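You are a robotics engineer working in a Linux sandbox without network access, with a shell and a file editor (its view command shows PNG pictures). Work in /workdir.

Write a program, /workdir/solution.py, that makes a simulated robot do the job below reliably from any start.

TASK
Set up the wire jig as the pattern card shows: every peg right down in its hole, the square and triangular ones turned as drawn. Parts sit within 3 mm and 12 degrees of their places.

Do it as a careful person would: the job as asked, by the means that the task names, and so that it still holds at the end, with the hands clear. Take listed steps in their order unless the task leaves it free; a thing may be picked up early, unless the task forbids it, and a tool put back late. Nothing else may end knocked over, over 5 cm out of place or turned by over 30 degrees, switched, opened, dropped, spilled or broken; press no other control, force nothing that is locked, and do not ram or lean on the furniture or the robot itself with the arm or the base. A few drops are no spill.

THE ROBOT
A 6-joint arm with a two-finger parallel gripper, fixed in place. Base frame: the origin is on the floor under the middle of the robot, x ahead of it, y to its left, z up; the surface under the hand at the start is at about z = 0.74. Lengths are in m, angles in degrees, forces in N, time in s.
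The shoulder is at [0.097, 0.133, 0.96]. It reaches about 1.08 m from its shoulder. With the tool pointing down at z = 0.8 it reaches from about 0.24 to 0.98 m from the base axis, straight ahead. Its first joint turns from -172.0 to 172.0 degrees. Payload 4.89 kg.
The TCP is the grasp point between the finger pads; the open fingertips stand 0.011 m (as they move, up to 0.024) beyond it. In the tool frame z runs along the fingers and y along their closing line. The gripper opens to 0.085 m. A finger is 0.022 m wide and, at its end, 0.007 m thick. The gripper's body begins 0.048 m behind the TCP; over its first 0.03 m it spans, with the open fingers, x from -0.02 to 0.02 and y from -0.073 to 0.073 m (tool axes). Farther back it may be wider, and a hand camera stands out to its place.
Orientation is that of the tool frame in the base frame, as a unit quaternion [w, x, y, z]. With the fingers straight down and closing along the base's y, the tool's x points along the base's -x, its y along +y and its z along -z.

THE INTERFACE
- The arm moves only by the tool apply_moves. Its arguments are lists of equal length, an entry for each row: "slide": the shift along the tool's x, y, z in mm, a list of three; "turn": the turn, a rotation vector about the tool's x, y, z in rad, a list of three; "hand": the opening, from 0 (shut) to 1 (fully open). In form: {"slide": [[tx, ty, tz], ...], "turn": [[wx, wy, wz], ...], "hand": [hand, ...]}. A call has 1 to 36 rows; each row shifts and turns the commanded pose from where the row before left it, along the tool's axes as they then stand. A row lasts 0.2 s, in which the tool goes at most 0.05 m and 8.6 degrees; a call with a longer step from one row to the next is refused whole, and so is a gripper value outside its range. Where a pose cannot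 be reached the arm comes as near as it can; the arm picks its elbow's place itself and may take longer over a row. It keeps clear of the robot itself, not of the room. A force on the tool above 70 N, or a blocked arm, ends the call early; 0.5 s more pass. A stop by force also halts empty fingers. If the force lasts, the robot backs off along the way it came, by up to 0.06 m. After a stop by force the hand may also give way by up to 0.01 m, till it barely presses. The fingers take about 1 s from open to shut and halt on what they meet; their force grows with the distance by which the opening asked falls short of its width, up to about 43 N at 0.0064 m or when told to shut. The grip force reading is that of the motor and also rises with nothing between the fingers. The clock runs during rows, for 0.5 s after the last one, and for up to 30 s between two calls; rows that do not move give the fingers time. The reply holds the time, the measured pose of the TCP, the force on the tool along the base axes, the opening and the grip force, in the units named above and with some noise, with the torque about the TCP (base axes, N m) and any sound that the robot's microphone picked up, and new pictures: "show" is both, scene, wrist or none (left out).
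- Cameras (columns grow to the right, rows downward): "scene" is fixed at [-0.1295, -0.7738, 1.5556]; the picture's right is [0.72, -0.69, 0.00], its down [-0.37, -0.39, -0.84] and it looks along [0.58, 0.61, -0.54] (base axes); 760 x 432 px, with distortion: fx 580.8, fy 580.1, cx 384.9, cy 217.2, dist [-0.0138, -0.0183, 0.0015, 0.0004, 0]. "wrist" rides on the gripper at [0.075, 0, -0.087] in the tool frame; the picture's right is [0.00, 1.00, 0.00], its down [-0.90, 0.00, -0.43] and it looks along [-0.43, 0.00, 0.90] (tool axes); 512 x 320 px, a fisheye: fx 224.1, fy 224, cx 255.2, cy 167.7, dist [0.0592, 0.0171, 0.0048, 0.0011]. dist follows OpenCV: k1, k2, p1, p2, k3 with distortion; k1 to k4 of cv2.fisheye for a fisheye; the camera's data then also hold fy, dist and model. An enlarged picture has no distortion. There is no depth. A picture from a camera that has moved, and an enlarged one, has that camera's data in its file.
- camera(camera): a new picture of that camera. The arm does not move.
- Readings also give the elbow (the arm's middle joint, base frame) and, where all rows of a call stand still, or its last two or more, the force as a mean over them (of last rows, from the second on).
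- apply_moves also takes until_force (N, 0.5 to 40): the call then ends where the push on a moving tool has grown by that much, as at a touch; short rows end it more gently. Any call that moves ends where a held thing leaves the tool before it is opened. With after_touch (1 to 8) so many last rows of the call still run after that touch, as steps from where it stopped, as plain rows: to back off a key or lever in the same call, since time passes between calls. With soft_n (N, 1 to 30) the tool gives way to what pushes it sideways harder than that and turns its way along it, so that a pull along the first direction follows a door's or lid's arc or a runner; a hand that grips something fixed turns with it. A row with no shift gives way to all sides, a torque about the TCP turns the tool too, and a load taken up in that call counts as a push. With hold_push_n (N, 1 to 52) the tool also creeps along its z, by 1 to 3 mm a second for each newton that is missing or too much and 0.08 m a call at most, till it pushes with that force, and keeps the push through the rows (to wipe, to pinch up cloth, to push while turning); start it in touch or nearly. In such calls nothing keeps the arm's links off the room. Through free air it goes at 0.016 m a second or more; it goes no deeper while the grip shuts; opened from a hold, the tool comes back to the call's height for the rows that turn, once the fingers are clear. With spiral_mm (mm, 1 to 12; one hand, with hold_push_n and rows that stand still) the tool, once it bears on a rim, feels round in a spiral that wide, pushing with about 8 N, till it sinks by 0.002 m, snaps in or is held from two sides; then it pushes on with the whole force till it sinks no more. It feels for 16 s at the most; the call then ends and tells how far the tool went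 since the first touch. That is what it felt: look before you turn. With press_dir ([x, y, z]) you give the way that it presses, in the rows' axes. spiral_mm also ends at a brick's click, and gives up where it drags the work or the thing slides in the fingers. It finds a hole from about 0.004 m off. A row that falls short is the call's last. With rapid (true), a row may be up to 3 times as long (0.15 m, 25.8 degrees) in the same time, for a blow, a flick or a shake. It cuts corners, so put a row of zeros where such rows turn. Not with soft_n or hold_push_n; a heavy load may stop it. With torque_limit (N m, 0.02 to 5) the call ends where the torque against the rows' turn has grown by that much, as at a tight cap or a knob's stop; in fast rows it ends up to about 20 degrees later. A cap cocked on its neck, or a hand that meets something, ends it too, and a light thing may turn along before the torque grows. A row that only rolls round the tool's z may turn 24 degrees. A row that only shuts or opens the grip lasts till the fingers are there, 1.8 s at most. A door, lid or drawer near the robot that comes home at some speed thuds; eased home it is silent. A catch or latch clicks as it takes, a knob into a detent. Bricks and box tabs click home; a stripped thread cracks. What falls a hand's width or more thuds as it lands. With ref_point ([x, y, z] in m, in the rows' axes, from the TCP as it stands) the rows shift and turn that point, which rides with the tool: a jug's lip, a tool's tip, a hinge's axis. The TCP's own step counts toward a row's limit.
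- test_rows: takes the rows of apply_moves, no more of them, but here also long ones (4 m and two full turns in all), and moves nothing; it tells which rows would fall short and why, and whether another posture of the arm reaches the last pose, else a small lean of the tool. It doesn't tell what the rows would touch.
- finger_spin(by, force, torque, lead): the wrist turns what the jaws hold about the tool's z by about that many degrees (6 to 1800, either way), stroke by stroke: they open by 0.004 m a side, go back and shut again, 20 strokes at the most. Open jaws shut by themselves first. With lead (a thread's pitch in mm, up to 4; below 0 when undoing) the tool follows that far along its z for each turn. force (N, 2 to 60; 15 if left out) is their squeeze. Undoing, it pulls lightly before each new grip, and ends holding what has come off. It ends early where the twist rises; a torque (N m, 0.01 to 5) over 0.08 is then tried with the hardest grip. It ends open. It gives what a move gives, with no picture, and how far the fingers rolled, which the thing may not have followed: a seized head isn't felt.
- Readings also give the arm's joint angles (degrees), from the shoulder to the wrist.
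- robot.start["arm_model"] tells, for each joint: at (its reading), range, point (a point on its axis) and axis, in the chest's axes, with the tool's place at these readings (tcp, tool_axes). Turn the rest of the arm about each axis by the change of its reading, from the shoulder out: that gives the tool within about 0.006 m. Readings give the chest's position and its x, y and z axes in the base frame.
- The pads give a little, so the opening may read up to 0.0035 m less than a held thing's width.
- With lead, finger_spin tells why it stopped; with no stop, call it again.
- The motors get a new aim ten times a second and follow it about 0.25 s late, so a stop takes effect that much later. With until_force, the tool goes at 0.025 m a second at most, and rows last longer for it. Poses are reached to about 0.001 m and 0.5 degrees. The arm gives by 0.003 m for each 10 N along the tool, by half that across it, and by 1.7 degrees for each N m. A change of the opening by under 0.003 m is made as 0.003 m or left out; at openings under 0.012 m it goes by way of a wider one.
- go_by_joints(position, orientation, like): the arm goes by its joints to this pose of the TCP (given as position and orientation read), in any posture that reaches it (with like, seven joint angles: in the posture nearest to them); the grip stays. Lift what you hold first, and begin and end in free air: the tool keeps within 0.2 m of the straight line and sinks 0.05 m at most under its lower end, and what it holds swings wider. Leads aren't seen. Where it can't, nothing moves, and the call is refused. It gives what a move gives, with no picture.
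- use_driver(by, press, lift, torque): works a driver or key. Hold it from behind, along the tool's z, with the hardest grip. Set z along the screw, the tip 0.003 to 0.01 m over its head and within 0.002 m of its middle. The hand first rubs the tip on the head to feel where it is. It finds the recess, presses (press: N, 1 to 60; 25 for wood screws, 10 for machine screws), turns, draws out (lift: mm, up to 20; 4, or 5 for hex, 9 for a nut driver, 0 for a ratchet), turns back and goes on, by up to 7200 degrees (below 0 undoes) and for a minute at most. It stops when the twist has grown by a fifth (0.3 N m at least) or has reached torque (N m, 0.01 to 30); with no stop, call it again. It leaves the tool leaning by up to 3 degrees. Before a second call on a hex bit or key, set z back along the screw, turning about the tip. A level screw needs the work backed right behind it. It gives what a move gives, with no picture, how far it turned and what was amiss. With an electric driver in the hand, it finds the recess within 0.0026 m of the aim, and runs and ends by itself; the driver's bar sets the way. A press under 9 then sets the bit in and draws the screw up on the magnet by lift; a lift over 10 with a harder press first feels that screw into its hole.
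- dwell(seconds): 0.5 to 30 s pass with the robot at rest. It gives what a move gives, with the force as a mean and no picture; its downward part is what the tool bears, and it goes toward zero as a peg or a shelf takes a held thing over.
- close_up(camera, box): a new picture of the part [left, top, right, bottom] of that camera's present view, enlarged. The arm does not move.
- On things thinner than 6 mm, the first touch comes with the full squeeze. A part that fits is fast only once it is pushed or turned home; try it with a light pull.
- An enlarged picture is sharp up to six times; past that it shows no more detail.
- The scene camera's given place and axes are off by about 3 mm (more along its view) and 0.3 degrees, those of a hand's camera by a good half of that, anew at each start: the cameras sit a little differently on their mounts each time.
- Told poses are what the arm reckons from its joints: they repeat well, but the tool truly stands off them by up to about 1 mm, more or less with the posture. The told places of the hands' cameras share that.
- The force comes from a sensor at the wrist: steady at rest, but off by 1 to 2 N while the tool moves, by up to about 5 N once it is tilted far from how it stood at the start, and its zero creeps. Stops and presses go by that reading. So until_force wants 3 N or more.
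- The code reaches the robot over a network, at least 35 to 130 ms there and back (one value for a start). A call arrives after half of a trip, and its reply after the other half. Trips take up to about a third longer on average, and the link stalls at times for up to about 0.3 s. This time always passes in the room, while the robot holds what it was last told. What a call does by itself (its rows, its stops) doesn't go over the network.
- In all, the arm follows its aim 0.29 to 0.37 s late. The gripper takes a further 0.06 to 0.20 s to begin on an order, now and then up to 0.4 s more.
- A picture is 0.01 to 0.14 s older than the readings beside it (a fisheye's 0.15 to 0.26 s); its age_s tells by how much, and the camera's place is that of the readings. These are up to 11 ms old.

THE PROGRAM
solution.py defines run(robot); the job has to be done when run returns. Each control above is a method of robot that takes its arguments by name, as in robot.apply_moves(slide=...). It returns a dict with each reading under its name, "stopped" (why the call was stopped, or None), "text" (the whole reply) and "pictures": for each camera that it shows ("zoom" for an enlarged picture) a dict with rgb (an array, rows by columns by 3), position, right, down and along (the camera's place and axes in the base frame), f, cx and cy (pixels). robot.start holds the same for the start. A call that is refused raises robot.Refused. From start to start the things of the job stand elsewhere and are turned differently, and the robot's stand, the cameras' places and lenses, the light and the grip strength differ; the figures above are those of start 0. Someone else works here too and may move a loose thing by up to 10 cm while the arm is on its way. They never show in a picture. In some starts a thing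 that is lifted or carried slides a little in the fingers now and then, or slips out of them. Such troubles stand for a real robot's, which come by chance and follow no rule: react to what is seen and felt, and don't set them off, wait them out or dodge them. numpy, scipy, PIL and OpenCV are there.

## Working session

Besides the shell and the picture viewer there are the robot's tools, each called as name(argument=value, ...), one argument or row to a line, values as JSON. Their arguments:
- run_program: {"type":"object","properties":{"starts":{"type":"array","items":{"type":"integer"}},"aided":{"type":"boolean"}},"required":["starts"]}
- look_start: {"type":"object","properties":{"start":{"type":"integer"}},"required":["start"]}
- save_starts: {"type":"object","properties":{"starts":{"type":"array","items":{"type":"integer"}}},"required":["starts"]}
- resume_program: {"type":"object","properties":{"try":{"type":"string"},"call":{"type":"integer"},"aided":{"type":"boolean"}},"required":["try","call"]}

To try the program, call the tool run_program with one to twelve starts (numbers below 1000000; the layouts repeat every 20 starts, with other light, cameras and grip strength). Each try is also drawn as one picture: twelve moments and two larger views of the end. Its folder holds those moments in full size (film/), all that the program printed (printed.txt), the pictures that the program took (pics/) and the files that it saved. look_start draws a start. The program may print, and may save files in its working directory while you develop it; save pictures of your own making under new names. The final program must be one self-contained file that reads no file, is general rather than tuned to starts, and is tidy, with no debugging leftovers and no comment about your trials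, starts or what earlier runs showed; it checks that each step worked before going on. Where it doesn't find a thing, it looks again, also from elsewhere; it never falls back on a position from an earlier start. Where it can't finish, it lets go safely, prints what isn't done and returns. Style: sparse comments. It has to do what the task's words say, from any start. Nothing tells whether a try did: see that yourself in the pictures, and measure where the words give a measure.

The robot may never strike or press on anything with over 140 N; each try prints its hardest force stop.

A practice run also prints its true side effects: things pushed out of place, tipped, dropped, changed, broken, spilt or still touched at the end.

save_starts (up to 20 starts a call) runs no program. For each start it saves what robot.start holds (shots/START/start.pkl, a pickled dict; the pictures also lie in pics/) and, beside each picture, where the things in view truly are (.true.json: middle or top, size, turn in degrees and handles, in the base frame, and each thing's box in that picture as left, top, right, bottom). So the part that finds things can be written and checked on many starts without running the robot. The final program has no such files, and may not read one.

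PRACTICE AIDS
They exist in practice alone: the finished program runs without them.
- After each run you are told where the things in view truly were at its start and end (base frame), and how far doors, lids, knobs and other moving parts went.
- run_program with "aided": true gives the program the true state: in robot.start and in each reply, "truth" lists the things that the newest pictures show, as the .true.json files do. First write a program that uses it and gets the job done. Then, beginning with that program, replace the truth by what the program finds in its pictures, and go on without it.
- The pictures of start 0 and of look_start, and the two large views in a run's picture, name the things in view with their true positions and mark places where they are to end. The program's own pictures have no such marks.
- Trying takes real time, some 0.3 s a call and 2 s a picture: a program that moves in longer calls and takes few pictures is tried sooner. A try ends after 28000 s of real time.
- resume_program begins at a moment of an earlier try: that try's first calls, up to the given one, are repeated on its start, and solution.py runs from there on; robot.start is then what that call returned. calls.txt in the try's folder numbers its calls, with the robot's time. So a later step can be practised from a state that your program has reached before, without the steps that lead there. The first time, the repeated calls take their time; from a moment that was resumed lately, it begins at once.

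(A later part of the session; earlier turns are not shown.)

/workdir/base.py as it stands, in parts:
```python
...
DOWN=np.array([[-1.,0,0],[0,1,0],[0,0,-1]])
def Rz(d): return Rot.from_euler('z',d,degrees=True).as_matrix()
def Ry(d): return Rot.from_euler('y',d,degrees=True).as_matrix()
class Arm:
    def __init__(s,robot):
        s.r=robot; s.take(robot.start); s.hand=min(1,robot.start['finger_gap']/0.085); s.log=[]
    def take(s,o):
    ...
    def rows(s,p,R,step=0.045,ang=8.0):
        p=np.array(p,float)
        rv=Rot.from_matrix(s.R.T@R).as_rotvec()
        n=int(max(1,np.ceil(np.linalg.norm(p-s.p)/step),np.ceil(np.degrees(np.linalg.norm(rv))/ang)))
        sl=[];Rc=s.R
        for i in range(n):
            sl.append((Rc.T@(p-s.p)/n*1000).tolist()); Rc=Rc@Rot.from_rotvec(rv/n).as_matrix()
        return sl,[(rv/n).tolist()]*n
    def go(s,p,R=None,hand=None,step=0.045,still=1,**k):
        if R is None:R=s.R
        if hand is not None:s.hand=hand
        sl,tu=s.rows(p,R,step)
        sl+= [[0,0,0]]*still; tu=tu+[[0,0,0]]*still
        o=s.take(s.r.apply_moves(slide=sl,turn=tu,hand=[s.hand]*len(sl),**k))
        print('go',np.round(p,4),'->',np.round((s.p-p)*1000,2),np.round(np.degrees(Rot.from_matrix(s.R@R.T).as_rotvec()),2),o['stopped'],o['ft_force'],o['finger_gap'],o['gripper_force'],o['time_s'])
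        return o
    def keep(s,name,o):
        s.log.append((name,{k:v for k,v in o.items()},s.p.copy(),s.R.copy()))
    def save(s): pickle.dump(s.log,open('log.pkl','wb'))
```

View /workdir/v/a.png

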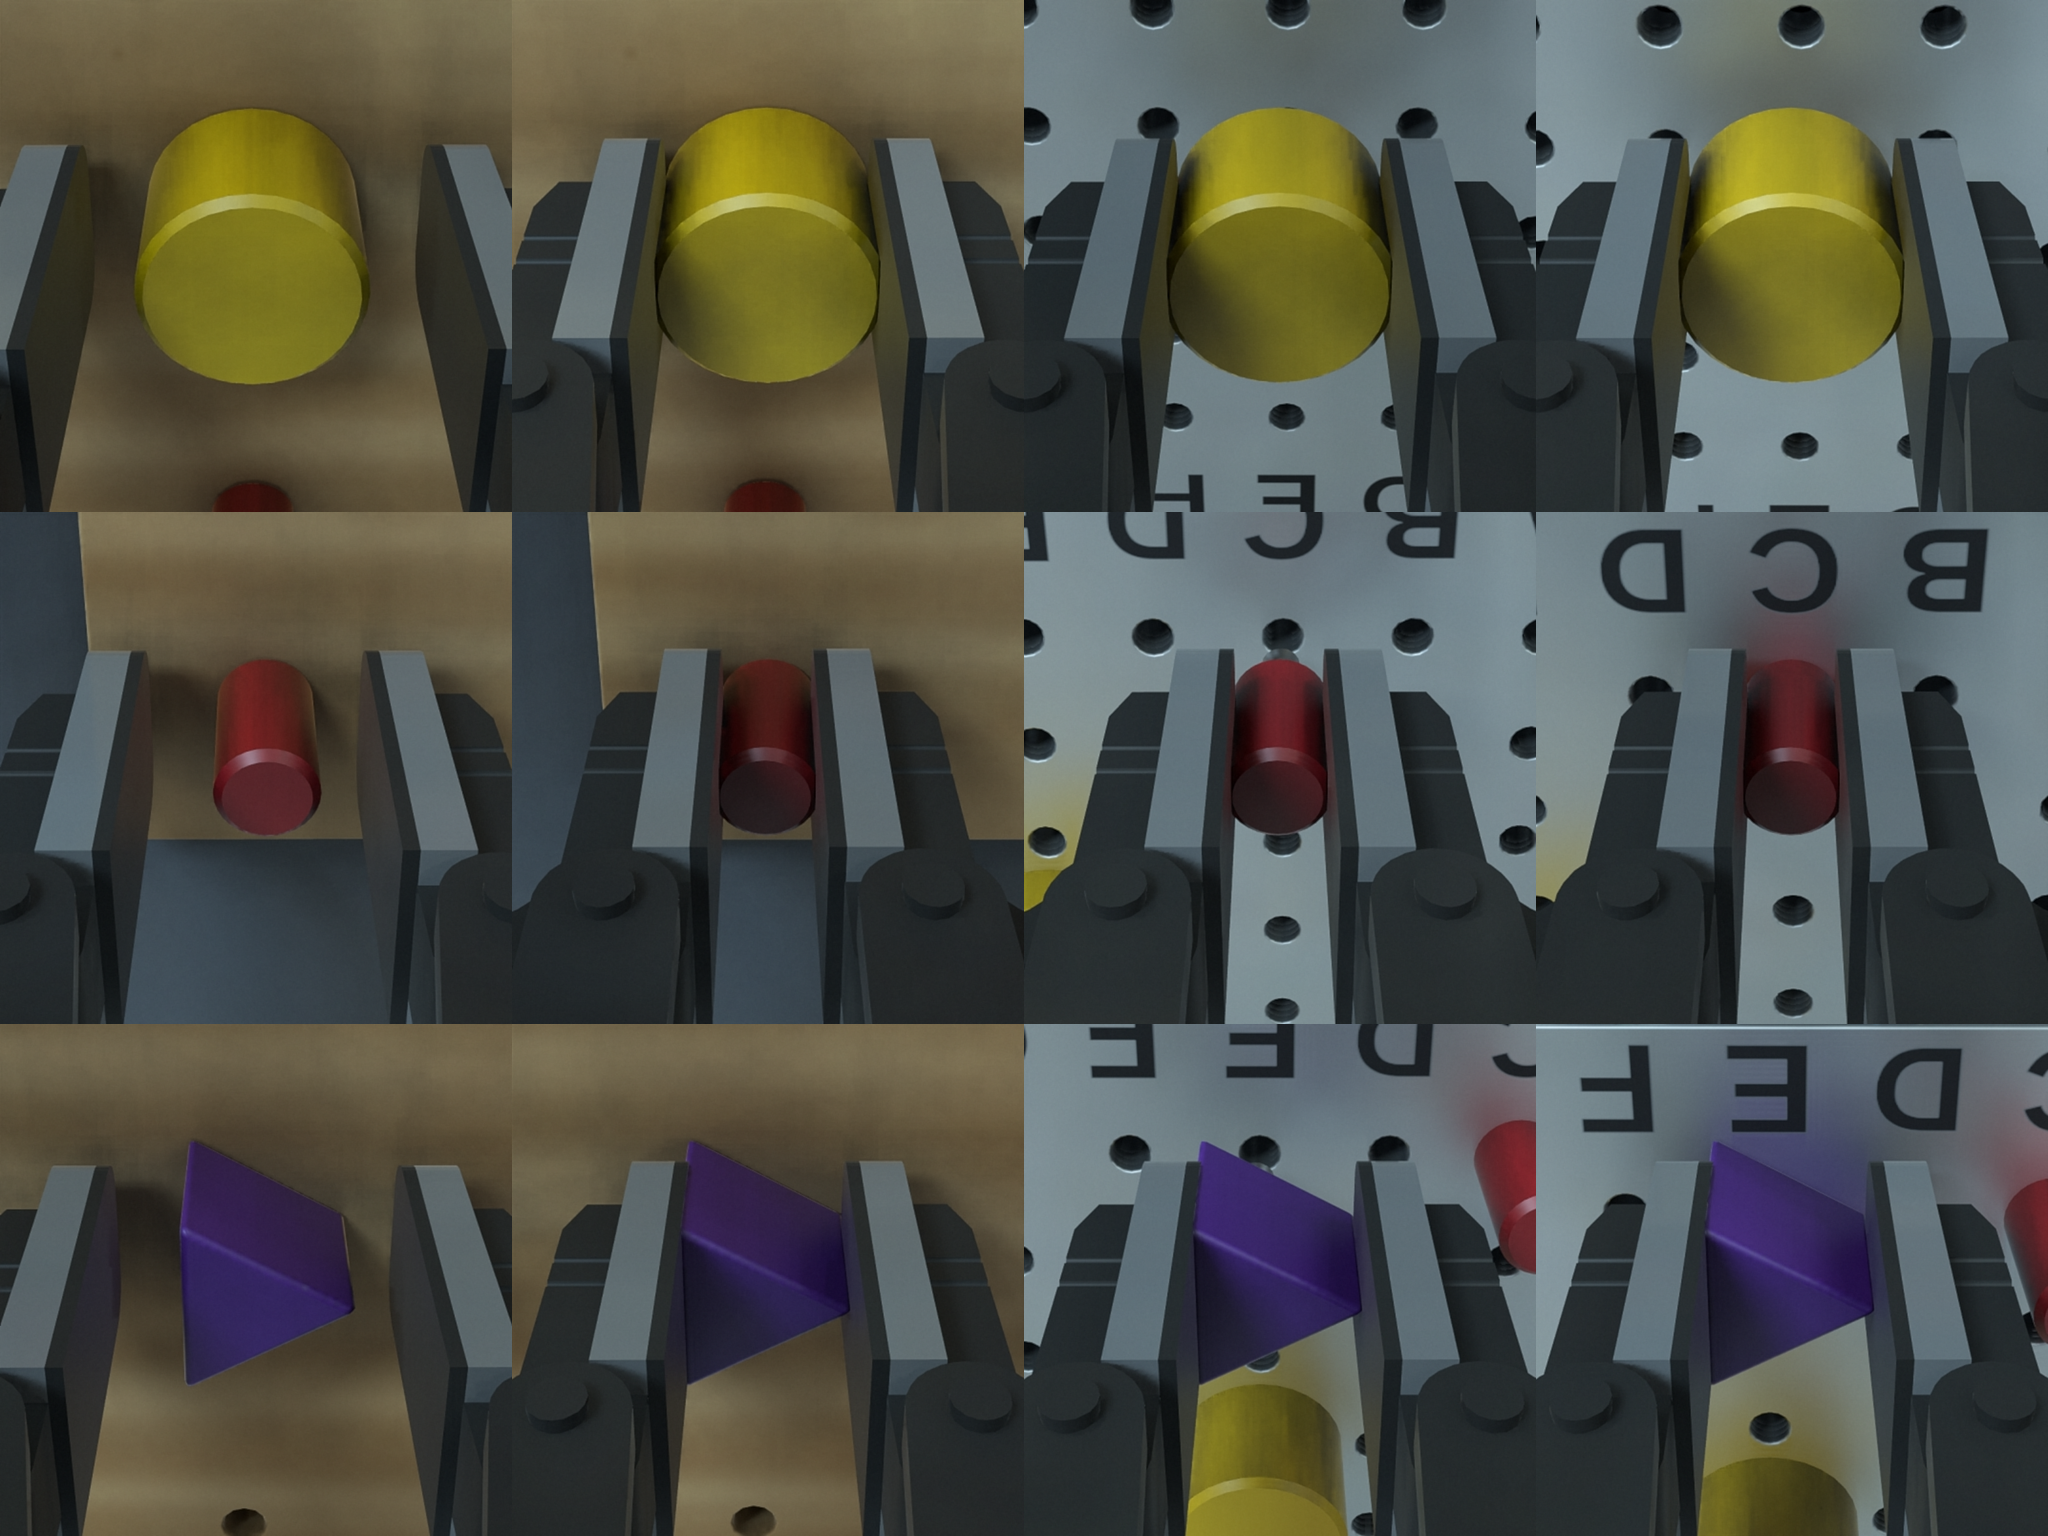

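```bash
cd /workdir; python3 - <<'E'
s=open('base.py').read()
s=s.replace("s.hand=min(1,robot.start['finger_gap']/0.085); s.log=[]","s.hand=min(1,robot.start['finger_gap']/0.085); s.log=[]; s.cp=s.p.copy(); s.cR=s.R.copy()")
s=s.replace("rv=Rot.from_matrix(s.R.T@R)","rv=Rot.from_matrix(s.cR.T@R)").replace("norm(p-s.p)/step","norm(p-s.cp)/step").replace("Rc=s.R\n","Rc=s.cR\n").replace("Rc.T@(p-s.p)","Rc.T@(p-s.cp)")
s=s.replace("if R is None:R=s.R","if R is None:R=s.cR")
s=s.replace("        print('go'","        s.cp=np.array(p,float);s.cR=R\n        if o['stopped']: s.cp=s.p.copy()\n        print('go'")
s+='''
    def zoom(s,name,pt,half):
        w=s.r.start['pictures']['wrist']; R0=Rot.from_quat(np.roll(s.r.start['orientation'],-1)).as_matrix()
        C=R0.T@(np.array(w['position'])-s.r.start['position']); A=R0.T@np.array([w['right'],w['down'],w['along']]).T
        d=(s.R@A).T@(np.array(pt)-s.p-s.R@C); th=np.arctan2(np.hypot(d[0],d[1]),d[2]); k=w['dist']
        td=th*(1+k[0]*th**2+k[1]*th**4+k[2]*th**6+k[3]*th**8)
        u=w['cx']+w['f']*td*d[0]/np.hypot(d[0],d[1]); v=w['cy']+w['f']*td*d[1]/np.hypot(d[0],d[1])
        box=[max(0,u-half),max(0,v-half),min(512,u+half),min(320,v+half)]
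        o=s.r.close_up(camera='wrist',box=[int(b) for b in box]); s.keep(name,o); print(name,np.round(box),o['text'],o['pictures']['zoom']['f'],o['pictures']['zoom']['cx'],o['pictures']['zoom']['cy'])
def Rx(d): return Rot.from_euler('x',d,degrees=True).as_matrix()
'''
open('base.py','w').write(s)
E
cat base.py > solution.py; cat >> solution.py <<'E'
def run(robot):
    a=Arm(robot); t0=time.time()
    a.keep('start',robot.start)
    o=a.go([0.62,-0.06,1.08],DOWN,show='both',still=2); a.keep('over',o)
    T=o['truth']
    pl=np.array([t for t in T if 'plate' in t['name']][0]['centre'])+[0,0,0.008]
    o=a.go([pl[0]+0.04,pl[1],1.03],DOWN,show='wrist',still=2); a.keep('over2',o)
    for dy in (-0.26,0,0.26): a.zoom('survey',pl+[0,dy,0],100)
    o=a.go([pl[0]+0.05,pl[1],1.15],Ry(-40)@DOWN,still=2); a.zoom('card',pl+[0.27,0,0.1],90)
    for p,R in [((0.035,0,0.14),DOWN),((0,0.03,0.14),Rz(80)@DOWN),((0,0.07,0.11),Rx(-25)@DOWN),((0,-0.07,0.11),Rx(25)@DOWN),((0,-0.03,0.14),Rz(-80)@DOWN),((0,0,0.07),Ry(-10)@DOWN)]:
        a.go(pl+p,R,still=2); a.zoom('cal',pl,105)
    pegs=[t for t in T if t['name'].endswith('peg') and (t['centre'][2]<0.7685 or 'tri' in t['name'] or 'large' in t['name'])]
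    for t in sorted(pegs,key=lambda t:t['centre'][1]):
        c=np.array(t['centre'])
        a.go([c[0],c[1],0.84],DOWN,hand=0.6,still=2); a.zoom(t['name'],c,45)
    a.save(); print(time.time()-t0)
E
```

```text
(no output)
```

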